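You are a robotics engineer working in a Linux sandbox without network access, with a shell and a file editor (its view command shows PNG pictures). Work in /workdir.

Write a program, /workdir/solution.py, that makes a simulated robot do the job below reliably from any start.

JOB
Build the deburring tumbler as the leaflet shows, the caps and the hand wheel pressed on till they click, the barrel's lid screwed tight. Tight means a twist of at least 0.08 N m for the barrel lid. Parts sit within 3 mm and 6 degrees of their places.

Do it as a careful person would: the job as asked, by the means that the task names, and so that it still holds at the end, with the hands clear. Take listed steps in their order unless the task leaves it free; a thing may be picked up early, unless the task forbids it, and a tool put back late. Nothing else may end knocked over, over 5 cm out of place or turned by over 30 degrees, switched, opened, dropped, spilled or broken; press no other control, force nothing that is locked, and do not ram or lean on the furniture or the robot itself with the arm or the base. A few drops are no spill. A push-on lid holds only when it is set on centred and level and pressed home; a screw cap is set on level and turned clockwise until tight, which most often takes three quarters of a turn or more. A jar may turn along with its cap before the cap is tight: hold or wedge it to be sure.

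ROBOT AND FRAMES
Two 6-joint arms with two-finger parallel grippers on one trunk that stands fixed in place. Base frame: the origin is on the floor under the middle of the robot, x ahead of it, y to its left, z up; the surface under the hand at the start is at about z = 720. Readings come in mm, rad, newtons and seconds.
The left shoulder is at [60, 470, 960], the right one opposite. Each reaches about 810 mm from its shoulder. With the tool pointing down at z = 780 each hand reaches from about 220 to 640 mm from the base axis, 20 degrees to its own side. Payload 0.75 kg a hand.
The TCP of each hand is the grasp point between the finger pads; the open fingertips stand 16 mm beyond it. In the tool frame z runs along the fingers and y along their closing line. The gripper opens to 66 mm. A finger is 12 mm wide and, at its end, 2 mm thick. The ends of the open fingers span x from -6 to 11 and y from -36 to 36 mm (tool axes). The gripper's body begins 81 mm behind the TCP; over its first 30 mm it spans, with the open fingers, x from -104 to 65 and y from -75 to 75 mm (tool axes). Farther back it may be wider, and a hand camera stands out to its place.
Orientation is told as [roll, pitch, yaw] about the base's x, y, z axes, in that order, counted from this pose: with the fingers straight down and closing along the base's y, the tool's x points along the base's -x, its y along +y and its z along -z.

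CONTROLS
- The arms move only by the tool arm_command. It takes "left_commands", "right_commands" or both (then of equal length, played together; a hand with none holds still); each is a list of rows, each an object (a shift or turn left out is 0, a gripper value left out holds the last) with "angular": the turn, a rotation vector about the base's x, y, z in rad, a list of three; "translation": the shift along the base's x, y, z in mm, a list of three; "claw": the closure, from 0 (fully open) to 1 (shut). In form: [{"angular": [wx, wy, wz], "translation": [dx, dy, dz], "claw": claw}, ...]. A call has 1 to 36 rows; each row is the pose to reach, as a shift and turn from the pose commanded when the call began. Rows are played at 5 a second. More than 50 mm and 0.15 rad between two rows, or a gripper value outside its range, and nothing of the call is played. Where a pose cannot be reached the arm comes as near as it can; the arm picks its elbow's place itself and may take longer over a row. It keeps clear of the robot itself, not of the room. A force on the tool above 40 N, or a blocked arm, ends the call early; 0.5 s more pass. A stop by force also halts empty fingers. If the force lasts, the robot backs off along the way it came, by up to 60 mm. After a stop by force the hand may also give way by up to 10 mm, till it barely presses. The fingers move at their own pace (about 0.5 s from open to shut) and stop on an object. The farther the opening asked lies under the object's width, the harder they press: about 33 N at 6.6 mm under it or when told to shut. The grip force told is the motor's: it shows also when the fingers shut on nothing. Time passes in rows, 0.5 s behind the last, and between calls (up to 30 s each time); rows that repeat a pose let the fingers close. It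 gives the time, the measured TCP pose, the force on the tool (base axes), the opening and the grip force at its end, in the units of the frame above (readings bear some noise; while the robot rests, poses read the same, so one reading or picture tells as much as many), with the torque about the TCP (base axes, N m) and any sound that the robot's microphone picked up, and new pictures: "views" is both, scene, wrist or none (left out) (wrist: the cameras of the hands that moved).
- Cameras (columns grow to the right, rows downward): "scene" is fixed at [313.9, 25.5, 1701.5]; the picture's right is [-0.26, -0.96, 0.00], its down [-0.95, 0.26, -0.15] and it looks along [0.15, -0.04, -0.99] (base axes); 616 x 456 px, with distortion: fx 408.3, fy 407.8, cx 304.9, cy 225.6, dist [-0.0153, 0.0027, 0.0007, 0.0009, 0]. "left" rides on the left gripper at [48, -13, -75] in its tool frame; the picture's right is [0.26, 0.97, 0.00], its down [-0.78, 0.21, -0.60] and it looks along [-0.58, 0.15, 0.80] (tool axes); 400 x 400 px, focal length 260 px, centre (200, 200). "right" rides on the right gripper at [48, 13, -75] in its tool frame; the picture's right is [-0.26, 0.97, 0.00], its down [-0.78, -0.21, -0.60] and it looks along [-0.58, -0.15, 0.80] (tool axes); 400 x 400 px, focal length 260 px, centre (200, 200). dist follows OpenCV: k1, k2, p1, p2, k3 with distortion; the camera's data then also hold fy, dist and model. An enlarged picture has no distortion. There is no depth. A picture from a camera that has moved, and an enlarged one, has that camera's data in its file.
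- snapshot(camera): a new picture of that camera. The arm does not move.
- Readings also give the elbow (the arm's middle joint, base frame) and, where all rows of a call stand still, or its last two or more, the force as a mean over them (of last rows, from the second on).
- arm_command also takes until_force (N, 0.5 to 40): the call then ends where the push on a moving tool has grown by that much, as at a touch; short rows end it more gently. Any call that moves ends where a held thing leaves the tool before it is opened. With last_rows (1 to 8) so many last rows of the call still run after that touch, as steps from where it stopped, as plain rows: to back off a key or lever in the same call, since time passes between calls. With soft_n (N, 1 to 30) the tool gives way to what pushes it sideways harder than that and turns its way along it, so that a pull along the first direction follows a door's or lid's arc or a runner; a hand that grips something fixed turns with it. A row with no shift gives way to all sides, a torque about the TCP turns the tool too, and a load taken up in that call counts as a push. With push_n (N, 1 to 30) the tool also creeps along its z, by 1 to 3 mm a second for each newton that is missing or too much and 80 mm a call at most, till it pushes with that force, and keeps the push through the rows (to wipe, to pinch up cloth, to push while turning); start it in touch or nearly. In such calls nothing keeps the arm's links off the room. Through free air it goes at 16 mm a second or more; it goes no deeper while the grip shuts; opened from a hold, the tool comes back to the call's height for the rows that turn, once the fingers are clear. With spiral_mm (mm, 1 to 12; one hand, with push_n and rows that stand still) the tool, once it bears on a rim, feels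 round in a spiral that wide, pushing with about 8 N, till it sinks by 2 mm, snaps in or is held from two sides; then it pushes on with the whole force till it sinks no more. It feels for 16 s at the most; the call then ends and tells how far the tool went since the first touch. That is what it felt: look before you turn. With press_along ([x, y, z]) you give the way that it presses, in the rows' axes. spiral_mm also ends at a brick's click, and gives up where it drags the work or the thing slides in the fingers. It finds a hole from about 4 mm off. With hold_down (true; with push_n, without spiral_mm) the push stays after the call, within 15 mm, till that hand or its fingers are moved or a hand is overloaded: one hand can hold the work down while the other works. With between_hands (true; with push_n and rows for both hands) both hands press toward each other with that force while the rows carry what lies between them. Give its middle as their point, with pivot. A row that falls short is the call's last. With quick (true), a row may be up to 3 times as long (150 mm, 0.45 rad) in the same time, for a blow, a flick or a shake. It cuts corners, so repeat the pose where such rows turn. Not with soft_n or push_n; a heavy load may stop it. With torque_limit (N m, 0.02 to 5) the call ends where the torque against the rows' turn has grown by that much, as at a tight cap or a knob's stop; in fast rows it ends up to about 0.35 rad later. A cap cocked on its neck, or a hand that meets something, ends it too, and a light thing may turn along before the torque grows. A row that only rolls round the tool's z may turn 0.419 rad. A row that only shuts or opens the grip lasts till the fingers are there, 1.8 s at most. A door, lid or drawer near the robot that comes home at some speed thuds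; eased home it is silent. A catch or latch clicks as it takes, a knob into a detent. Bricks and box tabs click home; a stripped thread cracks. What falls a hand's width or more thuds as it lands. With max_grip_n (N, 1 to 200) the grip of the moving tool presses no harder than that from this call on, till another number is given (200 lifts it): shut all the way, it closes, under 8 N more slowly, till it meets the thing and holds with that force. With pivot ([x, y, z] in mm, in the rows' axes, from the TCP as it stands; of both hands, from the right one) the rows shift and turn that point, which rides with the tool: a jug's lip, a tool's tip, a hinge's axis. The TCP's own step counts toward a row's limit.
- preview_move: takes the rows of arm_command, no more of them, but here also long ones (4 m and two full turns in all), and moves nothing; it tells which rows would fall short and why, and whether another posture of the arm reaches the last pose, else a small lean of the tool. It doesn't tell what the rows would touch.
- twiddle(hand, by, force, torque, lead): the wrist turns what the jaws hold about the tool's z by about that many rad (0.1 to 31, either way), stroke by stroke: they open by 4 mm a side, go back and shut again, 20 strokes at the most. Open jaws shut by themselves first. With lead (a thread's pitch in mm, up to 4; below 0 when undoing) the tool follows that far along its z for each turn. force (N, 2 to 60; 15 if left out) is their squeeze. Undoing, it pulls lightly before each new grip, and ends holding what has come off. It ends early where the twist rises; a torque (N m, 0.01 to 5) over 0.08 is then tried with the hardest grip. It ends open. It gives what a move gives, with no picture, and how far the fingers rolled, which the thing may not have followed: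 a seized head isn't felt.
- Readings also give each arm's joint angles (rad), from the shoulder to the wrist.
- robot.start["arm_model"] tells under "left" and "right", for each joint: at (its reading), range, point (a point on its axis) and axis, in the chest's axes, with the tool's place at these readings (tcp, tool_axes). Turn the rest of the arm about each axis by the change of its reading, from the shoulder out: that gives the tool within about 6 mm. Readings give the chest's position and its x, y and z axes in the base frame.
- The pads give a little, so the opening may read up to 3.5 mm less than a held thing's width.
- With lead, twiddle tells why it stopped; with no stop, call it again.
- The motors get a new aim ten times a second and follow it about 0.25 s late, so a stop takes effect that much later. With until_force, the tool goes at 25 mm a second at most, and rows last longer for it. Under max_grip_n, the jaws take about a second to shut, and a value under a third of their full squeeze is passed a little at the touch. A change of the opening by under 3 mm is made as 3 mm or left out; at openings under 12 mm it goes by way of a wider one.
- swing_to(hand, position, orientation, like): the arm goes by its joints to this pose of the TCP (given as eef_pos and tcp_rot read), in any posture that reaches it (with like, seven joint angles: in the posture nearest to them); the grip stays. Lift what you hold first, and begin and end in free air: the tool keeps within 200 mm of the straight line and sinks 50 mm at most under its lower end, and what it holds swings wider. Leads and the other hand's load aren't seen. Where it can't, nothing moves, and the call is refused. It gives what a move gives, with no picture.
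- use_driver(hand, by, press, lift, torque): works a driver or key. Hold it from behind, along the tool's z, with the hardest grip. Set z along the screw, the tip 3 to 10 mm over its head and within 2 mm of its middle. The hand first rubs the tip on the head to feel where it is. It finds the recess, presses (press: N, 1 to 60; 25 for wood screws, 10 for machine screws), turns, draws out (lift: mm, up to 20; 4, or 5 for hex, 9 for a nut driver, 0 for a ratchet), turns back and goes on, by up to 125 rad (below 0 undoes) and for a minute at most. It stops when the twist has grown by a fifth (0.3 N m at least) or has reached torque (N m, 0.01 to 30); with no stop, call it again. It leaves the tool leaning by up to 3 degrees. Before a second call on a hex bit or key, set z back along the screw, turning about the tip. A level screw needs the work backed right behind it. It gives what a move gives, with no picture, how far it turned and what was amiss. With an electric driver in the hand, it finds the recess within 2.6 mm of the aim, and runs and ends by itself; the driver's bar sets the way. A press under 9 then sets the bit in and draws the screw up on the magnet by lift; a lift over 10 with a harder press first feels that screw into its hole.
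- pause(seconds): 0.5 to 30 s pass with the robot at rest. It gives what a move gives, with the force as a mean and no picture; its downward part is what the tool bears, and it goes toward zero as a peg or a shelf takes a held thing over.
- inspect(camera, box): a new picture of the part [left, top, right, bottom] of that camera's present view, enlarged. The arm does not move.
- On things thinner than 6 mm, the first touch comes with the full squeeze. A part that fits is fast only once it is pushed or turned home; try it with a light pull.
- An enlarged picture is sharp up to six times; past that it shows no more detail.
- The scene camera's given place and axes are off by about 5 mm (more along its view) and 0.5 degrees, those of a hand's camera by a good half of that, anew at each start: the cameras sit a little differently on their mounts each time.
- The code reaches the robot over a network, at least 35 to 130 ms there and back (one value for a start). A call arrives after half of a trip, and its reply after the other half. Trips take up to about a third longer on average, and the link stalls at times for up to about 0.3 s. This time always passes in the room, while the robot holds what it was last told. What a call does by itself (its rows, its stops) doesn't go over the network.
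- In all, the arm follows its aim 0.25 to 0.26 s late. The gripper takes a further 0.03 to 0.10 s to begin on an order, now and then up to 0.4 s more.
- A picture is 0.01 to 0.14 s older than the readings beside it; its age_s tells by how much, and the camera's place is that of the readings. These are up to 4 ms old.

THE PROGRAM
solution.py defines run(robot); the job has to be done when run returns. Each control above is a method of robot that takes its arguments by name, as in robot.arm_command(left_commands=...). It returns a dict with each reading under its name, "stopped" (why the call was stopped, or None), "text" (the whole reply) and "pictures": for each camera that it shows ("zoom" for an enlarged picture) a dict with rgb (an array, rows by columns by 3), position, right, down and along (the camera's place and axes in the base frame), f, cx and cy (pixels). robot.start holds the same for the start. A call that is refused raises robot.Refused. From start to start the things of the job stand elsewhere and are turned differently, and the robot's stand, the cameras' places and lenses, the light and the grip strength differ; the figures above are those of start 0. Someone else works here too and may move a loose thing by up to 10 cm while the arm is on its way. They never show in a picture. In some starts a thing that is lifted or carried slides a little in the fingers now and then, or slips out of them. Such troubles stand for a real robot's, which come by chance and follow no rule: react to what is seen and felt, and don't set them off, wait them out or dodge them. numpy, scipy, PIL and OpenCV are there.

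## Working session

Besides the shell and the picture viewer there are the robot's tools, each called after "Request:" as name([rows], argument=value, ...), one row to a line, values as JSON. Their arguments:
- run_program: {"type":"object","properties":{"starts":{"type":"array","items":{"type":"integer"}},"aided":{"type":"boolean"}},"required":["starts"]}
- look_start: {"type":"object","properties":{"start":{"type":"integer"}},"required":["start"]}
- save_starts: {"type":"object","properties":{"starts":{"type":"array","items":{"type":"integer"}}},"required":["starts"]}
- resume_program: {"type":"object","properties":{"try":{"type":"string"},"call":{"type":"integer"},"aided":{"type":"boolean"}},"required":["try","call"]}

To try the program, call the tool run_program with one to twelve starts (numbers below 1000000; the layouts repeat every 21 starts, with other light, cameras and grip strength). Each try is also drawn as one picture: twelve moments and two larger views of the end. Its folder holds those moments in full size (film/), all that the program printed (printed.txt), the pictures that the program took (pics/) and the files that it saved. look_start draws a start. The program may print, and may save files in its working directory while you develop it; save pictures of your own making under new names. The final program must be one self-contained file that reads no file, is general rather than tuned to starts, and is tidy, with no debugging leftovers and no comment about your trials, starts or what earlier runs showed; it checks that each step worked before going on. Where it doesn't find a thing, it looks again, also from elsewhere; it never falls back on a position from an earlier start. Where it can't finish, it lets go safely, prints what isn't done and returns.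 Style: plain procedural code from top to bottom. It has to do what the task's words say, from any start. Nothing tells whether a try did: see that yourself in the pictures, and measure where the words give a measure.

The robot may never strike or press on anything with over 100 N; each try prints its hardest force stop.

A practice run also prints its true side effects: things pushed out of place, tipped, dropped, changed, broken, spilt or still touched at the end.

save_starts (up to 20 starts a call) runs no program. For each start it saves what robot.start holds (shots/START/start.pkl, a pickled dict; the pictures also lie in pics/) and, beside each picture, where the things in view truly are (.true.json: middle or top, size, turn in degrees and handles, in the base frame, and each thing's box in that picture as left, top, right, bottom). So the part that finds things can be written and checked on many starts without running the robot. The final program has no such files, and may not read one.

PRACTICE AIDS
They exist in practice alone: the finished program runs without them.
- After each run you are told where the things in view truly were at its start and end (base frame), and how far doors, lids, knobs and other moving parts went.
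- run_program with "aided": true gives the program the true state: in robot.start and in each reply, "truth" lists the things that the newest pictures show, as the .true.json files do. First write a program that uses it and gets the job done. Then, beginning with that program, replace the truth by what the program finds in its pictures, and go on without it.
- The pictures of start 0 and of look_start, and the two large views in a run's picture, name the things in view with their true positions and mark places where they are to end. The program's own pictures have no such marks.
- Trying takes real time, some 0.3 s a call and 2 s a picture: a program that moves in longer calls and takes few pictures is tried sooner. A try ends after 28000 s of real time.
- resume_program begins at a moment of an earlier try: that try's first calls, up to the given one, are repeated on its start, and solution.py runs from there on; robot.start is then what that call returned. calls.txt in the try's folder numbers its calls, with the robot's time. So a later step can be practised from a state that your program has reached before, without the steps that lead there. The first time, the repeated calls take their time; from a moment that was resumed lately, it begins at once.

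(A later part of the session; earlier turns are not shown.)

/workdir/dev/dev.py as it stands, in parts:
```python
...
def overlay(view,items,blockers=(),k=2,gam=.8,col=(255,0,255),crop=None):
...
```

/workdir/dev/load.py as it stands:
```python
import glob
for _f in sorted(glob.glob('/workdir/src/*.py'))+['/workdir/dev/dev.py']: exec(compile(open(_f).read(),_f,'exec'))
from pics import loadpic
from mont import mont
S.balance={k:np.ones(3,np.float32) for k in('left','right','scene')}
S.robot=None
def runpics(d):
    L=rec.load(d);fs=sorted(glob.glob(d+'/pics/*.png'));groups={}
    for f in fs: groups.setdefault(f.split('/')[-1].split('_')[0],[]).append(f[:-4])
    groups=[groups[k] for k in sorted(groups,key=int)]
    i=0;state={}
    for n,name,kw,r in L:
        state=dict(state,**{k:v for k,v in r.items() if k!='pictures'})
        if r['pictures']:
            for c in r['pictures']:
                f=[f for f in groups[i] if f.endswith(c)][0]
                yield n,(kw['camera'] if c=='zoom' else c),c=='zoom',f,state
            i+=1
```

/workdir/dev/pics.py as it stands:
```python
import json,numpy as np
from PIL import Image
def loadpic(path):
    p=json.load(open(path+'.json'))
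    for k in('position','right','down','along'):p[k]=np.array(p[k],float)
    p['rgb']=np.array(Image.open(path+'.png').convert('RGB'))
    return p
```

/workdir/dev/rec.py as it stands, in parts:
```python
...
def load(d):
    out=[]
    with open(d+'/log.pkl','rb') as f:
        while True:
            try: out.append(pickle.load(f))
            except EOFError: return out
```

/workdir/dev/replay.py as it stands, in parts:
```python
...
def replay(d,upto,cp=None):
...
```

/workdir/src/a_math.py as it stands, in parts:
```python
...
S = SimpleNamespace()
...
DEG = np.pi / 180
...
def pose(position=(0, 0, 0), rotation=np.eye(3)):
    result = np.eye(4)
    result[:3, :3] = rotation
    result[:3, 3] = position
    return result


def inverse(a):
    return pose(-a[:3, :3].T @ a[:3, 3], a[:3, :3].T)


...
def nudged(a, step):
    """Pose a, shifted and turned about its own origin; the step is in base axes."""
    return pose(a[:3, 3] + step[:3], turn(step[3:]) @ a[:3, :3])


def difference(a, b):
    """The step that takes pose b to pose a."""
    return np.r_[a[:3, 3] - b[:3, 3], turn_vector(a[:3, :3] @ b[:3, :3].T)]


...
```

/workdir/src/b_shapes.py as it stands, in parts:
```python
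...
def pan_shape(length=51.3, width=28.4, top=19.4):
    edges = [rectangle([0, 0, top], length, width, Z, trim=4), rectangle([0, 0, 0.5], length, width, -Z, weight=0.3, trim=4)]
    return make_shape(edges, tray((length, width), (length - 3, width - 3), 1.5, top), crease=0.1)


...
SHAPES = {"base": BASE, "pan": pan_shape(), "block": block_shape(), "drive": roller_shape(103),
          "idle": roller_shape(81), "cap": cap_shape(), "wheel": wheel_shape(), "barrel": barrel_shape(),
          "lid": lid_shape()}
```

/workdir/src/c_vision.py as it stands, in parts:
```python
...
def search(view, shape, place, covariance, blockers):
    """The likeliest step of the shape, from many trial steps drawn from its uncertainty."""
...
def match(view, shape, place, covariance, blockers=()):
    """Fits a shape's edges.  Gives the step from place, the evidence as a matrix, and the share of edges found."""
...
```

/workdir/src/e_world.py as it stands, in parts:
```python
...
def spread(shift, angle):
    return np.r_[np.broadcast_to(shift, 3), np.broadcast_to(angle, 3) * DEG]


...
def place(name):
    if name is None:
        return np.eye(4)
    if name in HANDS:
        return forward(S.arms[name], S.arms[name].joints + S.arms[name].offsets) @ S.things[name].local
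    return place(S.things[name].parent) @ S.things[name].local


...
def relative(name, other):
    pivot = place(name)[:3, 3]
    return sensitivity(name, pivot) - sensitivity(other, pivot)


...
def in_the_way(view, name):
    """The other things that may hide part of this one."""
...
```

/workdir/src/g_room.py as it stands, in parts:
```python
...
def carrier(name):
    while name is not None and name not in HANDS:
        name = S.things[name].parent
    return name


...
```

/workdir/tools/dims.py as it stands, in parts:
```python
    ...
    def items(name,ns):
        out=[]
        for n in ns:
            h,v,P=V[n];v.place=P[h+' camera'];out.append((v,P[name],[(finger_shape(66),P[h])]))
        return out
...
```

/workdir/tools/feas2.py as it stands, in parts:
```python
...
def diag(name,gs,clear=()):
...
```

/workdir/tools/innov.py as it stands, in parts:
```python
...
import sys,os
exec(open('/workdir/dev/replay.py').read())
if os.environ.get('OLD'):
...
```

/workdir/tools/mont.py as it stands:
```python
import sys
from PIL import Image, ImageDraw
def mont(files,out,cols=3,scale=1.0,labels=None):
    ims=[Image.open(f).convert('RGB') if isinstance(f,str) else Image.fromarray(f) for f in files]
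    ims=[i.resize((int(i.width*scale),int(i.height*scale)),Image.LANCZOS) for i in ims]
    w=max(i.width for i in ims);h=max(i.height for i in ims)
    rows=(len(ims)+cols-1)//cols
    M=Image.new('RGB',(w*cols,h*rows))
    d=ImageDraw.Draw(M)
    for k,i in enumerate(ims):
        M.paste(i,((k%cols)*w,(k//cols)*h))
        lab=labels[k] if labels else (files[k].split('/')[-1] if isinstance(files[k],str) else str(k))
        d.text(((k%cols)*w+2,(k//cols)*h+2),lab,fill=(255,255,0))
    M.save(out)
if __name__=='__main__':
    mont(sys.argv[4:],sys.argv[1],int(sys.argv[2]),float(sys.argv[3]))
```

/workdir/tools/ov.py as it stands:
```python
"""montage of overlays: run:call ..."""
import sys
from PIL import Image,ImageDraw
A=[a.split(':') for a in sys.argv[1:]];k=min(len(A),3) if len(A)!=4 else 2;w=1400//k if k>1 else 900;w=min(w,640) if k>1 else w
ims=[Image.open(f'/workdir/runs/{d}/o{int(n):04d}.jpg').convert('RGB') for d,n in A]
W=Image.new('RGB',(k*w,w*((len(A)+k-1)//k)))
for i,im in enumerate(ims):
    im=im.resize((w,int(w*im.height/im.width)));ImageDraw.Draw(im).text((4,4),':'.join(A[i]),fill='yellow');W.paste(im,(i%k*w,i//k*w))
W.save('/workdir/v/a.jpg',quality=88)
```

```bash
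cd /workdir && sed -n 1,150p src/j_fitting.py; sed -n 110,180p src/f_motion.py
```

```text
# ---------------------------------------------------------------- fitting parts
# A part is lowered leaning and a little beside its place, so that one edge dips in.  It is then slid along till
# that edge meets its wall, where the rest follows.  Shifts, leans (degrees) and forces are in the base's axes.

def posed(name, goal, shift, lean=(0, 0)):
    """The tool's pose that holds a part so far from its goal, with its top leaning toward x and y."""
    rotation = turn(np.array([-lean[1], lean[0], 0]) * DEG)
    return tool_for(name, place("base") @ pose(goal[:3, 3] + shift, rotation @ goal[:3, :3]))


def offset(name, goal):
    return (inverse(place("base")) @ place(name))[:3, 3] - goal[:3, 3]


def hover(name, goal, shift, lean, way=Z):
    """Brings a held part to just before its place, and looks at both."""
    hand = carrier(name)
    travel(hand, posed(name, goal, shift + way * 22, lean))
    check_hold(name, hand_view(hand))
    move(hand, posed(name, goal, shift + way * 3, lean))
    view = hand_view(hand)
    stir("base", spread([0.2, 0.2, 0], [0, 0, 0.1]))
    if not seen(view, "base", 0.3):
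        check_table()
    check_hold(name, view)
    trim(hand, posed(name, goal, shift, lean), 1.2)
    say("hover", offset(name, goal))


def guide(name, goal, shift, lean=(0, 0), force=(0, 0, 0)):
    """Leads a held part on while pushing it.  Gives how far it then is from its goal."""
    press(carrier(name), [posed(name, goal, shift, lean)], place("base")[:3, :3] @ force, place(name)[:3, 3])
    say("guide", shift, force, "->", offset(name, goal), place("base")[:3, :3].T @ S.readings[carrier(name) + "_contact_force"])
    return offset(name, goal)


def poise(name, goal, shift, lean=(0, 0), above=0.0):
    """Brings a held part to an exact pose, by way of one a little higher."""
    guide(name, goal, np.array(shift) + Z * above, lean)
    trim(carrier(name), posed(name, goal, shift, lean), 0.8)
    say("poise", offset(name, goal))


def sink_pan(name, goal):
    lean = np.array([-2, -2.5])
    hover(name, goal, np.array([6, 3.5, 15]), lean)
    guide(name, goal, [6, 3.5, 9], lean)
    guide(name, goal, [6, 3.5, 8], lean, [0, 0, -3])
    guide(name, goal, [4.2, -1.5, 7.5], lean, [0, -2.5, -3.5])
    guide(name, goal, [-4.2, -1.5, 7], lean, [-1, -2.5, -3.5])
    if guide(name, goal, [-2, -1, 3], lean / 2, [0, -1, -3.5])[2] > 7:
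        return False
    return guide(name, goal, [0, 0, -1], force=[0, 0, -5])[2] < 3.5


def sink_block(name, goal):
    way = np.sign(goal[:3, 3]) * [-1, 1, 1]
    lean = way[:2] * [12, 8]
    hover(name, goal, way * [-3, -3, 16], lean)
    poise(name, goal, way * [-3, -3, 11.2], lean, 1.5)
    guide(name, goal, way * [-3, 2.5, 10.7], lean)
    guide(name, goal, way * [1.8, 2.5, 10], lean)
    guide(name, goal, way * [1.7, 1.2, 7.5], lean / 2, [0, 0, -3])
    if guide(name, goal, way * [1, 0.5, 3], force=[0, 0, -3])[2] > 7.5:
        return False
    return guide(name, goal, [0, 0, -1], force=[0, 0, -5])[2] < 3.5


def lay_roller(name, goal):
    lean = np.array([-7, 0])
    hover(name, goal, np.array([4.0, 0, 25]), lean)
    guide(name, goal, [4, 0, 12], lean)
    guide(name, goal, [-2.5, 0, 11], lean)
    guide(name, goal, [-2, 0, 1])
    return guide(name, goal, [0, 0, -1], force=[0, 0, -3])[2] < 2.5


def click_cap(name, goal):
    side = np.sign(goal[1, 3])
    lean = np.array([0, 14 * side])
    hover(name, goal, np.array([0, 3.0 * side, 16]), lean)
    poise(name, goal, [0, 3 * side, 9.3], lean, 2)
    poise(name, goal, [0, -1.8 * side, 9.3], lean, 0.5)
    poise(name, goal, [0, -1.5 * side, 6.5], lean / 2)
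    if guide(name, goal, [0, -1.8 * side, 4.8], lean * -0.15)[2] > 8.3 or guide(name, goal, [0, -side, 3])[2] > 7:
        return False
    poise(name, goal, [0, 0, 3.5])
    for force in range(3, 34, 3):
        guide(name, goal, [0, 0, -1 - force / 10], force=[0, 0, -force])
        if clicked() or norm(S.readings["right_contact_force"]) > 35:
            break
    return clicked()


def look(hand, *names):
    view = hand_view(hand)
    return all([seen(view, name, 0.4) for name in names])


def brace_roller():
    """The left hand grips the drive roller, far from the wheel."""
    spot, things, options = apply(place("base"), [-30, -21, 47.3]), obstacles("left", ["drive"]), []
    for spin in (90, -90):
        for tilt in range(30, 61, 5):
            rotation = place("base")[:3, :3] @ aimed(90 * DEG, tilt * DEG, spin * DEG)
            tool = pose(spot - rotation @ PAD, rotation)
            fingers, body = hand_gaps(tool, 28, things)
            if fingers > 0.5 and body > 8:
                options.append((strain("left", tool) + tilt / 30, spin, tool))
    effort, _, tool = min(options, key=lambda option: option[:2], default=(np.inf, 0, None))
    if effort == np.inf:
        raise Trouble("the left hand cannot get at the drive roller")
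    local = inverse(place("base")) @ tool
    travel("left", backed(tool, 45), claw=1 - 28 / 66)
    look("left", "base", "drive")
    move("left", backed(place("base") @ local, 14))
    look("left", "base", "drive")
    trim("left", backed(place("base") @ local, 14))
    move("left", place("base") @ local, 5)
    trim("left", place("base") @ local)
    shut("left", 18)
    relax("left")


def push_together(forces, points, rests):
    """Each hand pushes with its force, and makes up for how far it has drifted across the roller."""
    aims, axes = {}, place("base")[:3, :3]
    for hand, force, point, rest, across in zip(HANDS, forces, points, rests, ([0, 0.5, 0], [0, 0.5, 0.5])):
        arm = S.arms[hand]
        drift = axes @ (axes.T @ difference(place(hand), rest)[:3] * across)
        arm.wish = joints_for(hand, shifted(forward(arm, arm.wish + arm.offsets) @ S.things[hand].local, -drift), arm.wish)
        arm.bias = bias_for(arm, axes @ force, point)
        aims[hand] = at_rest(arm, arm.wish) + arm.bias
    count = int(max(abs(aims[hand] - S.arms[hand].aim).max() for hand in HANDS) / 0.008) + 2
    return command({hand: np.linspace(S.arms[hand].aim, aims[hand], count + 1)[1:] for hand in HANDS})


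def push_wheel(name, goal):
    lean = np.array([-10, 0])
    hover(name, goal, np.array([17, 0, 1.5]), lean, X)
    guide(name, goal, [11.5, 0, 1.5], lean)
    guide(name, goal, [9, 0, -0.5], lean)
    guide(name, goal, [6, 0, -0.5])
    if guide(name, goal, [1.5, 0, 0], force=[-1.5, 0, 0])[0] > 6:
        return False
    relax("right")
    brace_roller()
    points, rests = (apply(place("left"), PAD), place(name)[:3, 3]), [place(hand) for hand in HANDS]
    wishes = [S.arms[hand].wish for hand in HANDS]
    """A joint path that takes the tool along lines from one pose to the next."""
    path = [start]
    for target in targets:
        now = forward(S.arms[hand], path[-1] + S.arms[hand].offsets) @ S.things[hand].local
        step = difference(target, now)
        count = int(max(norm(step[:3]) / 20, norm(step[3:]) / 0.08)) + 1
        for share in np.arange(1, count + 1) / count:
            path.append(joints_for(hand, nudged(now, step * share), path[-1]))
    return path


def move(hand, target, pace=15.0, claw=None):
    follow(hand, straight(hand, S.arms[hand].joints, [target]), pace, claw)


def bias_for(arm, force, point):
    """The lead that makes the hand push with a force (N) at a point."""
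    return jacobian(arm, arm.joints + arm.offsets, point)[:3].T @ force / 1000 / STIFFNESS


def press(hand, targets, force, point, pace=1.5):
    """Goes through poses while pushing."""
    follow(hand, straight(hand, S.arms[hand].wish, targets), pace, bias=bias_for(S.arms[hand], force, point))


def relax(hand):
    """Stops pressing, and stays."""
    arm = S.arms[hand]
    rest = at_rest(arm, arm.joints)
    command({hand: np.linspace(arm.aim, rest, int(abs(rest - arm.aim).sum() / 0.06) + 3)[1:]})
    arm.wish, arm.bias = arm.joints, np.zeros(6)


def trim(hand, target, tolerance=(1.0, 1.0, 1.5), tries=5):
    """Corrects the hand's pose in small steps, each time moving only the joints that are off."""
    arm = S.arms[hand]
    extra = np.zeros(6)
    for _ in range(tries):
        miss = difference(target, place(hand))
        if np.all(abs(miss[:3]) < tolerance) and norm(miss[3:]) < 0.7 * DEG:
            return
        before, (centre, band) = arm.joints, slack(arm, arm.joints)
        slope = jacobian(arm, arm.joints) / np.r_[np.broadcast_to(tolerance, 3), [0.6 * DEG] * 3][:, None]
        wanted, chosen = miss / np.r_[np.broadcast_to(tolerance, 3), [0.6 * DEG] * 3], np.ones(6, bool)
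        for _ in range(6):
            step = np.zeros(6)
            step[chosen] = np.linalg.solve(slope[:, chosen].T @ slope[:, chosen] + 400 * np.eye(chosen.sum()),
                                           slope[:, chosen].T @ wanted)
            least = np.where(chosen, abs(step), 1).argmin()
            if abs(step[least]) > 0.002 or chosen.sum() == 1:
                break
            chosen[least] = False
        command({hand: [before + step + centre + np.sign(step) * (band + extra)]})
        arm.wish = arm.joints
        extra = np.where(chosen & (abs(arm.joints - before) < 0.3 * abs(step)), extra + 0.002, 0)


def set_claw(hand, width):
    command({hand: [S.arms[hand].aim]}, float(np.clip(1 - width / 66, 0, 1)))


def shut(hand, width, force=200):
    """Shuts the fingers on something that is about so wide."""
    command({hand: [S.arms[hand].aim]}, 1.0, max_grip_n=force)
    if S.arms[hand].width > width + 2.5:
        command({hand: [S.arms[hand].aim] * 4}, 1.0)
    if not width - 6 < S.arms[hand].width < width + 2.5:
        raise Trouble(f"the {hand} fingers stopped at {S.arms[hand].width} mm, not at about {width}")
```

```bash
cd /workdir && awk '/take pan/{f=1} f{print} /checkpoint 01/{exit}' runs/056_start225/dev.txt | cut -c1-150; grep "in place pan" runs/056_start225/dev.txt | cut -c1-120; python3 tools/ov.py $(ls runs/056_start225/o00[6-8]*.jpg | sed 's/.*runs\///; s/\/o/:/; s/.jpg//' | tail -6)
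```

```text
[57] ==== take pan right False 57 5.7 [ -82.23 -143.15   -0.02    0.      0.01 -178.35]
[59]   obs right 259 pan 0.85 [ 0.87  2.59 -1.61  0.09 -0.04 -0.16] sd [1.56 1.12 1.03 0.31 0.32 0.35]
[66]   obs right 259 pan 0.82 [ 0.04  0.58  0.35  0.1  -0.01 -0.06] sd [0.69 0.73 0.66 0.27 0.29 0.34]
[69]   obs right 259 pan 0.92 [ 0.03  0.35  0.53 -0.21  0.33 -0.28] sd [0.46 0.48 0.47 0.6  0.58 0.44]
[69] hold pan True [ 0.15  0.19  0.32 -0.02  0.48  0.24]
[71]   obs right 259 pan 0.84 [-0.    0.06 -0.04  0.02  0.13  0.03] sd [0.26 0.23 0.24 0.29 0.33 0.19]
[71] hold pan True [ 0.13  0.23  0.35 -0.13  0.56  0.24]
[73]   obs right 259 base 0.92 [-0.36  0.51 -0.23  0.03  0.09  0.13] sd [0.97 1.01 0.79 0.29 0.29 0.32]
[73]   obs right 259 pan 0.75 [ 0.06  0.07 -0.08  0.08 -0.01  0.09] sd [0.24 0.2  0.25 0.27 0.34 0.2 ]
[73] hold pan True [ 0.07  0.25  0.46 -0.19  0.5   0.2 ]
[74] hover [ 7.28  3.76 14.15]
[75] guide [6, 3.5, 9] (0, 0, 0) -> [5.97 3.47 9.22] [ 9.96 -0.88  3.9 ]
[76] guide [6, 3.5, 8] [0, 0, -3] -> [4.84 3.57 8.64] [ 2.19 -0.38  8.4 ]
[77] guide [4.2, -1.5, 7.5] [0, -2.5, -3.5] -> [ 4.94 -0.94  6.04] [4.06 3.   6.9 ]
[78] guide [-4.2, -1.5, 7] [-1, -2.5, -3.5] -> [-2.26 -1.11  4.18] [11.11  1.23  5.1 ]
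[79] guide [-2, -1, 3] [0, -1, -3.5] -> [-1.91 -1.15  3.76] [-10.58   2.65  -0.3 ]
[80] guide [0, 0, -1] [0, 0, -5] -> [-0.94 -1.22  3.  ] [-11.65   1.89   2.6 ]
[84]   obs right 259 base 0.95 [-0.27 -0.12 -0.02  0.09  0.05  0.  ] sd [0.75 0.78 0.65 0.25 0.27 0.25]
[84]   obs right 259 pan 0.83 [-0.12 -1.76  0.2  -2.98  2.9  -0.08] sd [0.47 0.46 0.47 0.3  0.37 0.26]
[84] in place pan 0.8278776792500228 1.03 [ 1.17 -0.64 13.   -0.01 -3.93  0.25]
[84] done pan TRUE chip pan [ 3.5 -0.7 25. ] yaw -135.0 tilt 6 base [491.0, -110.0, 730.0] -135.0
[84] checkpoint 01block_84
[84] in place pan 0.8278776792500228 1.03 [ 1.17 -0.64 13.   -0.01 -3.93  0.25]
[235] in place pan 0.9088903997510386 0.58 [ 1.78 -0.02 10.29 -0.32 -0.45  1.55]
```

```bash
cd /workdir && cat > tools/seat.py <<'EOF'
import re,glob,sys,numpy as np
np.set_printoptions(precision=2,suppress=True,linewidth=170)
R={}
num=lambda s:np.array([float(x) for x in re.findall(r'-?\d+\.?\d*(?:e-?\d+)?',s)])
for f in sorted(sum([glob.glob(f'/workdir/runs/{p}*/dev.txt') for p in sys.argv[1:]],[])):
    L=open(f).read().splitlines();z=None
    for i,l in enumerate(L):
        if ' guide ' in l: z=num(l.split('->')[1])[:3]
        m=re.search(r'in place (pan|block|drive|idle)( \d)? (\S+) (\S+) (.*)',l)
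        if m and 'obs right' in L[i-1] and i+1<len(L):
            t=re.search(r'TRUE \D+?\[(.*?)\] yaw (\S+) tilt (\S+)',L[i+1])
            R.setdefault(m[1],[]).append((f.split('/')[-2],z[2],float(m[4]),num(m[5]),(num(t[1]),t[3]) if t else L[i+1][:50]))
for k,v in R.items():
    print(k,len(v),'guide z',np.percentile([x[1] for x in v],[5,50,90,97]),'misfit',np.percentile([x[2] for x in v],[50,90,97]),'z',np.percentile([x[3][2] for x in v],[3,50,90,97]))
    for x in sorted(v,key=lambda x:-x[2])[:5]: print('   ',*x)
EOF
python3 tools/seat.py 047 05; python3 tools/ov.py 056_start225:73 056_start225:84 056_start224:$(grep -m1 "in place pan" runs/056_start224/dev.txt | tr -d '[' | cut -d']' -f1)
```

```text
pan 41 guide z [-2.92 -0.91  0.71  0.94] misfit [0.74 1.14 1.28] z [6.57 8.43 9.17 9.64]
    054_start205 -6.89 2.13 [ 2.57  0.86  4.34 -0.3   1.4   0.01] [84] TROUBLE the pan is not seen at its place
    051_start47 0.27 1.29 [-3.07 -0.28  7.48  2.27  1.37 -0.04] (array([-0.7, -0.7, 20. ]), '0')
    047_start46 -2.8 1.22 [-0.75 -0.87  6.53  0.21  0.43 -0.07] (array([ 0.7, -0.7, 20. ]), '0')
    056_start233 0.8 1.19 [-2.94 -1.    8.17 -0.24  0.26  0.23] (array([ 0.7, -0.7, 20. ]), '0')
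    055_start205 -3.0 1.14 [-2.12 -0.21  7.69  0.07 -2.33 -0.13] (array([-0.7, -0.7, 20. ]), '0')
block 164 guide z [-1.23 -0.33  0.23  0.6 ] misfit [0.18 0.32 0.48] z [ 9.48 10.16 10.54 10.76]
    054_start205 -2.05 1.09 [-68.94  21.03   8.67   0.01  -0.18  -0.09] (array([-72.8,  20.5,  33. ]), '0')
    051_start204 -0.54 0.81 [74.51 20.52 11.37 -0.59 -1.28 -0.78] (array([72.1, 21.2, 33. ]), '0')
    055_start220 -0.12 0.73 [73.71 20.4  11.43  0.42 -0.62 -0.89] (array([71.4, 20.5, 33. ]), '0')
    054_start215 -1.23 0.54 [73.62 20.47 11.11 -0.63 -1.2  -0.58] (array([70.7, 21.2, 33. ]), '0')
    051_start203 -0.68 0.53 [-73.56 -20.92   9.37   0.3    0.29   0.57] (array([-73.5, -21.2,  33. ]), '0')
drive 41 guide z [-0.41  0.09  1.12  1.57] misfit [0.3  0.56 0.76] z [46.69 47.33 47.71 48.13]
    056_start225 1.87 1.13 [  -2.18  -18.82   48.18 -125.75   -1.21 -127.53] (array([  9.2, -19.1,  48. ]), '90')
    054_start205 0.96 0.79 [  2.35 -21.21  47.16 125.36   0.41 128.99] (array([  8.5, -21.2,  47. ]), '90')
    054_start214 -0.33 0.64 [  -1.81  -20.37   47.47 -126.7    -0.12 -127.76] (array([  9.2, -20.5,  47. ]), '90')
    055_start205 0.95 0.56 [ -1.6  -20.53  47.42 125.57  -0.19 128.87] (array([  9.2, -20.5,  47. ]), '90')
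    055_start206 0.07 0.56 [  -1.67  -21.17   47.44 -126.58   -0.55 -127.79] (array([  9.2, -20.5,  47. ]), '90')
idle 41 guide z [-0.75 -0.09  0.44  1.2 ] misfit [0.26 0.51 0.7 ] z [46.59 47.38 47.63 48.02]
    056_start225 2.24 1.74 [ -4.7   19.53  49.12 125.7   -1.74 128.31] [370] TROUBLE the idle is not seen at its place
    051_start204 -0.28 0.7 [ -2.11  21.13  47.3  126.74  -0.24 127.71] (array([-2.1, 20.5, 47. ]), '90')
    055_start220 -0.01 0.68 [  -2.04   20.91   47.49 -126.85   -0.4  -127.43] (array([-1.4, 21.2, 47. ]), '90')
    047_start48 -0.84 0.54 [  -1.57   21.21   47.71 -126.4    -0.22 -127.92] (array([-1.4, 21.2, 47. ]), '90')
    051_start200 1.32 0.51 [ -1.36  21.11  48.1  125.47  -0.27 129.05] (array([-1.4, 21.2, 47. ]), '90')
```

View /workdir/v/a.jpg

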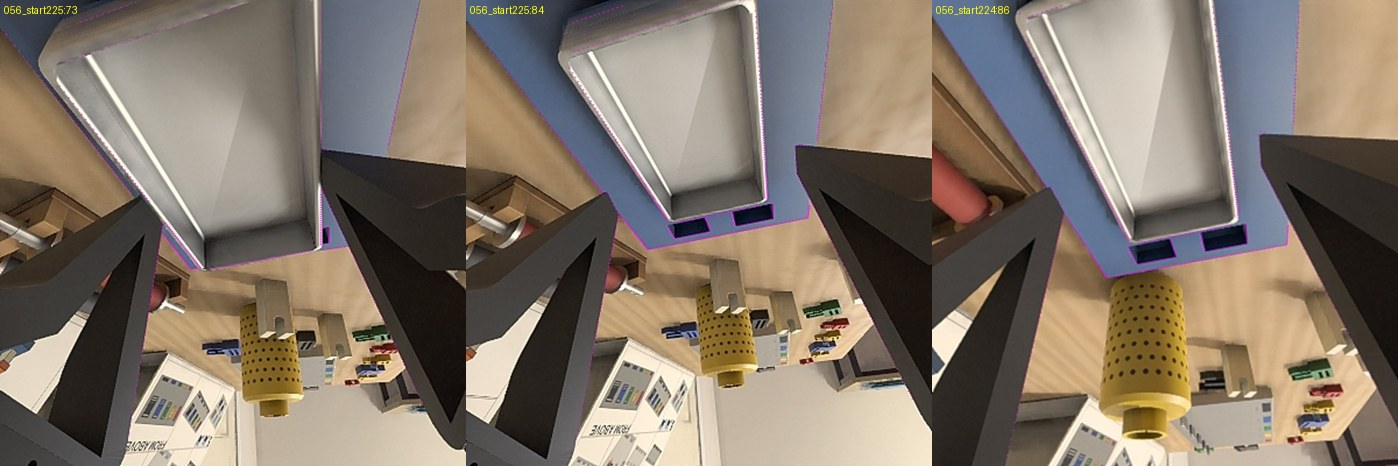

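```bash
cd /workdir && cat src/b_shapes.py | sed -n 1,143p
```

```text
# ---------------------------------------------------------------- shapes
# A shape has points on its edges (position, tangent, the normals of both faces, weight), round
# walls about its z axis, and convex solids that hide what lies behind them.

STEP = 1.5


def line(a, b, first, second, weight=1.0, trim=0.8):
    a, b = np.array(a, float), np.array(b, float)
    length = norm(b - a)
    along = np.linspace(trim, length - trim, max(2, int((length - 2 * trim) / STEP) + 1))
    rest = np.r_[unit(b - a), first, second, weight]
    return np.c_[a + along[:, None] * unit(b - a), np.tile(rest, (len(along), 1))]


def rectangle(centre, half_x, half_y, face, outward=1, weight=1.0, trim=0.8):
    corners = np.array(centre) + np.array([[-1, -1, 0], [1, -1, 0], [1, 1, 0], [-1, 1, 0]]) * [half_x, half_y, 0]
    return np.vstack([line(corners[i], corners[(i + 1) % 4], face, outward * side, weight, trim)
                      for i, side in enumerate((-Y, X, Y, -X))])


def uprights(half_x, half_y, low, high, weight=1.0):
    return np.vstack([line([a * half_x, b * half_y, low], [a * half_x, b * half_y, high], a * X, b * Y, weight)
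                      for a in (-1, 1) for b in (-1, 1)])


def circle(radius, height, first, second, weight=1.0):
    """The faces' normals are given as (outward, upward)."""
    angles = np.linspace(0, 2 * np.pi, int(2 * np.pi * radius / STEP), endpoint=False)
    out = np.c_[np.cos(angles), np.sin(angles), 0 * angles]
    return np.c_[out * radius + height * Z, np.cross(Z, out), unit(out * first[0] + Z * first[1]),
                 unit(out * second[0] + Z * second[1]), weight + 0 * angles]


def corners(low, high):
    return np.array([[x, y, z] for x in (low[0], high[0]) for y in (low[1], high[1]) for z in (low[2], high[2])], float)


def drum(radius, low, high):
    angles = np.arange(16) * np.pi / 8
    return np.array([[radius * np.cos(a), radius * np.sin(a), z] for a in angles for z in (low, high)])


def tray(outer, inner, floor, top):
    """The floor and the four walls of an open box, from its half sizes."""
    (x, y), (u, v) = outer, inner
    return [corners([-x, -y, 0], [x, y, floor])] + [corners([a, b, 0], [c, d, top]) for a, b, c, d in (
        (-x, -y, -u, y), (u, -y, x, y), (-x, -y, x, -v), (-x, v, x, y))]


def make_shape(edges, bodies, tubes=(), tint=None, crease=0.7, rough=0.13):
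    solids = [np.unique(np.round(ConvexHull(body).equations, 6), axis=0) for body in bodies]
    points = np.vstack(bodies)
    middle = (points.min(0) + points.max(0)) / 2
    return SimpleNamespace(edges=np.vstack(edges) if edges else np.zeros((0, 13)), solids=solids, bodies=bodies,
                           tubes=tubes, tint=tint, crease=crease, rough=rough, middle=middle,
                           radius=np.linalg.norm(points - middle, axis=1).max())


def disc(radius, low, high, weight=1.0):
    """Both rims of a round body."""
    return np.vstack([circle(radius, low, (1, 0), (0, -1), weight), circle(radius, high, (1, 0), (0, 1), weight)])


def block_shape(slot=4.6, floor=33.5):
    edges = [uprights(7.95, 11.95, 0, 46), rectangle([0, 0, 0], 7.95, 11.95, -Z)]
    for side in (-1, 1):
        edges.append(rectangle([0, side * (11.95 + slot) / 2, 45.95], 7.95, (11.95 - slot) / 2, Z))
        edges += [line([end * 7.95, side * slot, floor + slot], [end * 7.95, side * slot, 46], end * X, -side * Y, 0.6)
                  for end in (-1, 1)]
    return make_shape(edges, [corners([-8, -12, 0], [8, 12, floor]), corners([-8, -12, 0], [8, -slot, 46]),
                              corners([-8, slot, 0], [8, 12, 46])], tint="pale", crease=0.5)


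def cap_shape(length=10.85, width=14.85, leg=12.25, lip=6.4):
    edges = [rectangle([0, 0, 11.9], length, width, Z), uprights(length, width, 0, 11.9, 0.7)]
    for side in (-1, 1):
        edges += [line([-length, side * width, 0], [length, side * width, 0], side * Y, -Z),
                  line([side * length, -leg, lip], [side * length, leg, lip], side * X, -Z, 0.6)]
        edges += [line([end * length, side * leg, 0], [end * length, side * leg, lip], end * X, -side * Y, 0.6)
                  for end in (-1, 1)]
    return make_shape(edges, [corners([-11, -15, lip], [11, 15, 12]), corners([-11, -15, 0], [11, -leg, 12]),
                              corners([-11, leg, 0], [11, 15, 12])], tint="orange")


def roller_shape(end):
    """The axis is z, from the short end to the end given."""
    parts = [(9, -46, 46), (12.5, -49, -46), (12.5, 46, 49), (5, -63.3, 63.3), (4, -81, end)]
    edges = [disc(12.5, -49, -46), disc(12.5, 46, 49), disc(5, -63.3, 63.3), disc(4, -81, end, 2.5)]
    tubes = [(9, -46, 46, 0.5), (5, -63.3, -49, 0.4), (5, 49, 63.3, 0.4), (4, -81, -63.3, 0.4), (4, 63.3, end, 0.4)]
    return make_shape(edges, [drum(*part) for part in parts], tubes)


def barrel_shape(wall=82.0, shoulder=85.0, flat=25.0, neck=13.0, top=96.6):
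    edges = [circle(28, 0.5, (1, 0), (0, -1)), circle(28, wall, (1, 0), (0.7, 0.7)),
             circle(flat, shoulder, (0.7, 0.7), (0, 1), 0.6), circle(neck, top, (1, 0), (0, 1))]
    return make_shape(edges, [np.vstack([drum(28, 0, wall), drum(flat, 0, shoulder)]), drum(neck, shoulder, top)],
                      [(28, 1, wall, 1.0), (neck, shoulder, top, 1.0)], "yellow", 0.5)


def wheel_shape(rim=19.4, hub=8.0, under=6.0):
    return make_shape([disc(rim, under, 17.9), circle(hub, 0, (1, 0), (0, -1))], [drum(20, under, 18), drum(hub, 0, under)],
                      [(rim, under, 18, 1.0), (hub, 0, under, 1.0)], "black", 0.3, 0.4)


def lid_shape(rim=16.45, top=13.9):
    return make_shape([disc(rim, 0, top)], [drum(16.5, 0, 14)], [(rim, 0, top, 1.0)], "black", 0.4)


def pan_shape(length=51.3, width=28.4, top=19.4):
    edges = [rectangle([0, 0, top], length, width, Z, trim=4), rectangle([0, 0, 0.5], length, width, -Z, weight=0.3, trim=4)]
    return make_shape(edges, tray((length, width), (length - 3, width - 3), 1.5, top), crease=0.1)


@lru_cache(maxsize=None)
def finger_shape(width):
    """Both fingers in the tool's frame."""
    edges, bodies = [], []
    for side in (-1, 1):
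        spots = np.array([[-1.3, 0, 16], [9.17, 0.31, 16], [-24.3, 6.22, -50], [17.81, 21.99, -30], [9.17, 0, 16],
                          [-1.3, 0.5, 16], [-12, 22, -30], [32, 6, -46], [20, 26, -50], [-14, 26, -50]])
        spots[:, 1] = side * (spots[:, 1] + width / 2 + 0.14)
        bodies.append(spots)
        edges += [line(spots[0], spots[4], -side * Y, Z), line(spots[0], spots[2], -side * Y, -X),
                  line(spots[1], spots[3], X, side * Y)]
    return make_shape(edges, bodies)


HAND = make_shape([], [corners([-22, -60, -73], [24, 60, -50]), corners([-24, -76, -97], [26, 76, -73]),
                       corners([-106, -26, -137], [-24, 26, -95]), corners([47, -22, -93], [66, 22, -71]),
                       corners([-32, -30, -220], [28, 30, -97])])
SOCKETS = [(-72.0, 21.0), (-72.0, -21.0), (72.0, 21.0), (72.0, -21.0)]
BASE = make_shape(
    [rectangle([0, 0, 20], 87.9, 55.9, Z), rectangle([0, 0, 0], 88, 56, -Z, weight=0.3), uprights(87.9, 55.9, 0, 20),
     rectangle([0, 0, 20], 52.7, 29.7, Z, -1, trim=4)]
    + [rectangle([x, y, 20], 8.55, 12.55, Z, -1, trim=1.5) for x, y in SOCKETS],
    tray((88, 56), (52.7, 29.7), 10, 20), tint="blue")
REST = make_shape([], [corners([x - 5, -45, 0], [x + 5, 45, 22]) for x in (-57, 57)] + [corners([-62, -45, 0], [62, 45, 3])])
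TRUNK = make_shape([], [corners([-150, -560, -400], [177, 560, -130])])
LEAFLET = make_shape([], [np.array([[x, y, z] for x in (-210, 210) for y, z in ((0, 0), (150, 265), (193, 0))], float)])
SHAPES = {"base": BASE, "pan": pan_shape(), "block": block_shape(), "drive": roller_shape(103),
          "idle": roller_shape(81), "cap": cap_shape(), "wheel": wheel_shape(), "barrel": barrel_shape(),
          "lid": lid_shape()}
```

```bash
cd /workdir && cat > tools/pandata.py <<'EOF'
import sys,re
exec(open('/workdir/dev/replay.py').read())
_o=_observe
def observe(view,name,*a,**k):
    if name=='pan' and view.camera=='right':
        view.place=place('right camera');c=view.camera+' camera';sl=relative(name,c)
        v=SimpleNamespace(**dict(view.__dict__,maps={}))
        D.append(dict(n=S.robot.n,view=v,pan=place('pan'),base=place('base'),hand=place('right'),held=carrier('pan'),fitted='pan' in S.fitted,block=in_the_way(view,'pan'),prior=sl@S.covariance@sl.T))
    return _o(view,name,*a,**k)
for d in sys.argv[1:]:
    D=[];l=[l for l in open(f'/workdir/runs/{d}/dev.txt') if 'done pan' in l][0];n=int(l[1:l.index(']')])
    try: replay('/workdir/runs/'+d,n)
    except Exception as e: print('ended',repr(e))
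    t=np.array([float(x) for x in re.search(r'pan \[(.*?)\]',l)[1].split()])
    pickle.dump((D,t),open(f'/workdir/runs/{d}/pan.pkl','wb'));print(d,t,[x['n'] for x in D])
EOF
(python3 tools/pandata.py 056_start22{1,2,3,4,5,6} 055_start205 055_start206 > /tmp/a1.txt 2>&1 & python3 tools/pandata.py 056_start22{8,9} 056_start23{1,2,3} 055_start21{2,6,7} > /tmp/a2.txt 2>&1; wait); cat /tmp/a1.txt /tmp/a2.txt
cat > /tmp/q.py <<'EOF'
exec(open('/workdir/dev/load.py').read())
ims=[]
for d in('056_start224','056_start233'):
    D,t=pickle.load(open(f'/workdir/runs/{d}/pan.pkl','rb'));x=D[-1]
    T=x['base']@pose([t[0],t[1],10]);im=overlay(x['view'],[(SHAPES['pan'],T)],k=4,crop=40);ims.append(im)
H=max(i.shape[0] for i in ims);Image.fromarray(np.hstack([np.pad(i,((0,H-i.shape[0]),(0,0),(0,0))) for i in ims])).save('/workdir/v/a.jpg',quality=90)
EOF
python3 /tmp/q.py
```

```text
056_start221 [ 0.  0. 20.] [70, 76, 79, 81, 83, 94]
056_start222 [ 0.7 -0.7 20. ] [60, 66, 69, 71, 73, 85]
056_start223 [ 0.7 -0.7 20. ] [66, 73, 76, 78, 80, 90]
056_start224 [-1.4  0.  20. ] [63, 68, 71, 73, 75, 86]
056_start225 [ 3.5 -0.7 25. ] [59, 66, 69, 71, 73, 84]
056_start226 [-1.4  0.  20. ] [65, 70, 73, 75, 77, 88]
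055_start205 [-0.7 -0.7 20. ] [61, 67, 70, 72, 74, 87]
055_start206 [ 0.7 -0.7 20. ] [61, 66, 69, 71, 78, 80, 85, 88, 90, 92, 103]
056_start228 [ 0.7 -0.7 20. ] [63, 69, 72, 74, 76, 87]
056_start229 [-1.4 -1.4 20. ] [65, 72, 75, 77, 79, 92]
056_start231 [ 0.  0. 20.] [61, 66, 69, 71, 73, 88]
056_start232 [ 0.7 -0.7 20. ] [68, 73, 76, 78, 80, 91]
056_start233 [ 0.7 -0.7 20. ] [63, 69, 72, 74, 76, 87]
055_start212 [ 0.7 -0.7 20. ] [60, 66, 69, 71, 73, 84]
055_start216 [-0.7 -0.7 20. ] [68, 73, 76, 78, 80, 94]
055_start217 [ 0.7 -0.7 20. ] [66, 71, 74, 76, 78, 92]
```

View /workdir/v/a.jpg

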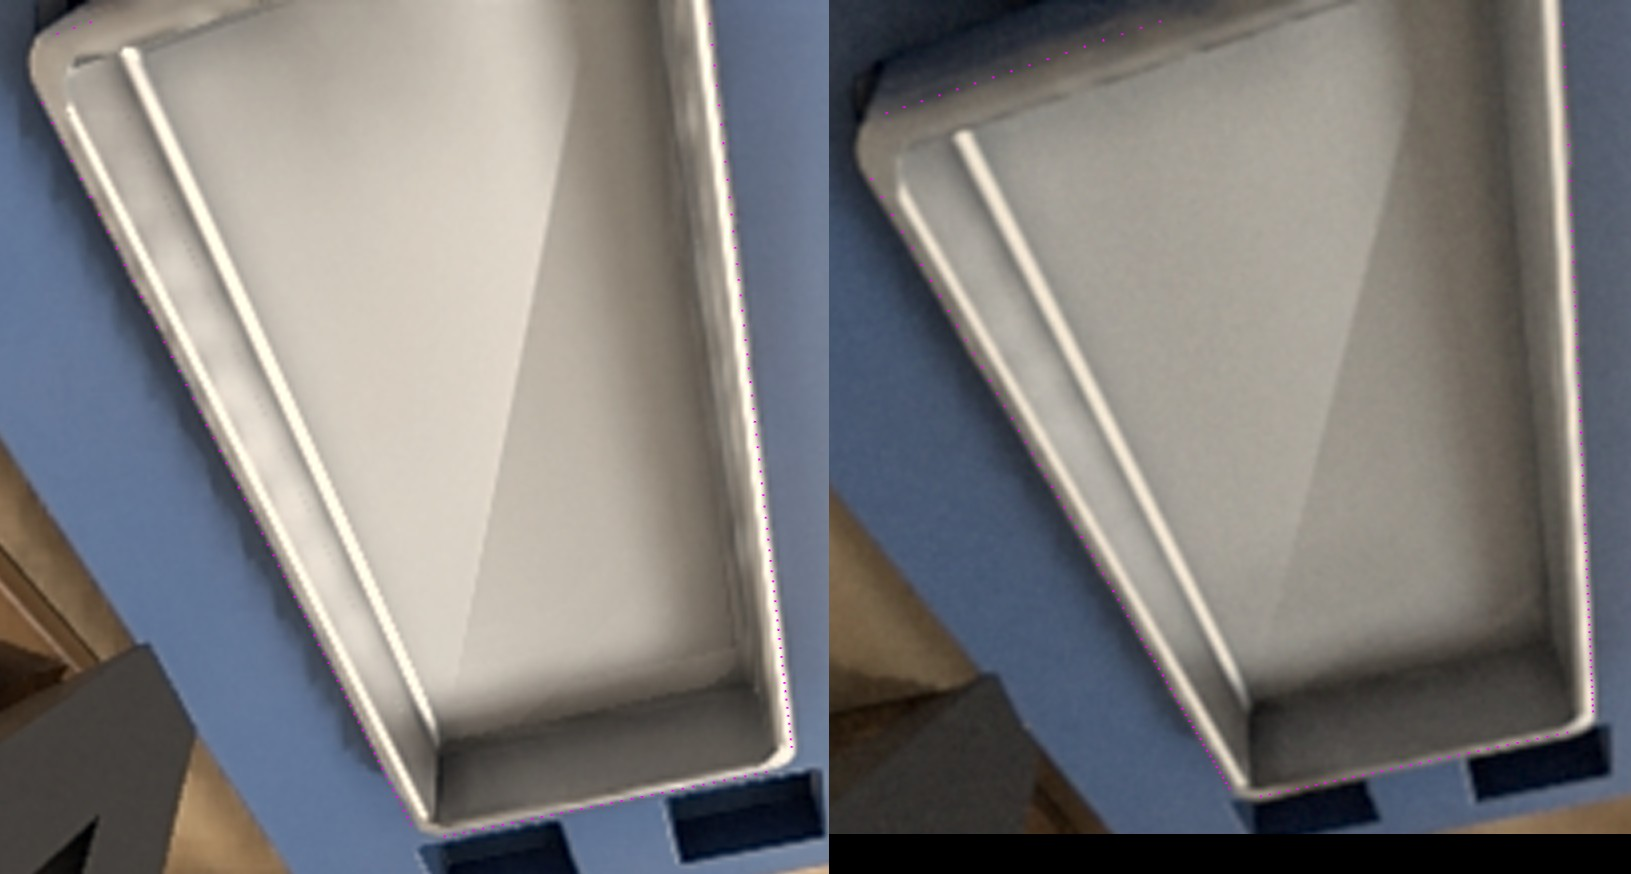

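```bash
cd /workdir && cat > /tmp/q.py <<'EOF'
exec(open('/workdir/dev/load.py').read())
A=[(f,*pickle.load(open(f,'rb'))) for f in sorted(glob.glob('/workdir/runs/*/pan.pkl'))]
def ev(sh,show=False):
    E=[]
    for f,D,t in A:
        x=D[-1];bad='225' in f
        T=x['base']@pose([t[0],t[1],10]);T0=x['base']@pose([0,0,10]) if not bad else x['pan']
        C=np.diag(spread(3,4.5)**2)
        step,e,share,_=match(x['view'],sh,T0,C,x['block']);R=inverse(x['base'])@nudged(T0,step)
        e=np.r_[difference(R,pose([t[0],t[1],10]))/[1,1,1,DEG,DEG,DEG],share]
        if bad: B=e
        else: E.append(e)
    E=np.array(E);return E.mean(0),E.std(0),B
for dims in((51.3,28.4,19.4),(51.3,28.1,19.4),(51.1,28.1,19.6),(51.0,28.0,19.7),(51.0,27.9,19.7),(50.8,28,19.8),(50.5,27.8,19.9)):
    print(dims,*ev(pan_shape(*dims)))
EOF
python3 /tmp/q.py
```

```text
(51.3, 28.4, 19.4) [-1.35 -0.01 -2.11 -0.9  -0.62  0.16  0.89] [1.83 0.55 1.31 1.5  0.9  0.22 0.08] [-2.07  0.1   1.9  -0.57 -4.91  0.94  0.83]
(51.3, 28.1, 19.4) [-0.83 -0.13 -1.05 -0.28 -1.06  0.21  0.93] [1.33 0.45 1.01 0.34 1.21 0.24 0.04] [-3.11 -0.08  2.9  -0.56 -4.65  0.95  0.89]
(51.1, 28.1, 19.6) [-0.92 -0.02 -1.39 -0.3  -0.84  0.16  0.91] [1.75 0.43 1.33 0.31 0.99 0.24 0.05] [-2.98 -0.08  2.81 -0.56 -4.5   0.94  0.86]
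(51.0, 28.0, 19.7) [-0.68 -0.1  -1.15 -0.49 -1.11  0.18  0.92] [1.37 0.41 1.23 0.76 1.02 0.24 0.05] [-2.71 -0.12  3.01 -0.54 -4.56  0.93  0.87]
(51.0, 27.9, 19.7) [-0.87 -0.04 -1.1  -0.5  -1.37  0.14  0.93] [1.72 0.41 1.17 0.88 1.06 0.27 0.04] [-2.51 -0.17  3.26 -0.53 -4.7   0.94  0.89]
(50.8, 28, 19.8) [-0.83 -0.09 -1.39 -0.5  -0.79  0.11  0.92] [1.36 0.39 1.13 0.96 1.24 0.25 0.06] [-2.01 -0.21  3.76 -0.15 -4.87  0.35  0.85]
(50.5, 27.8, 19.9) [-0.58 -0.16 -0.69 -0.66 -1.18  0.14  0.91] [1.5  0.4  1.2  1.04 0.98 0.25 0.06] [-2.   -0.23  3.57 -0.54 -4.46  0.94  0.86]
```

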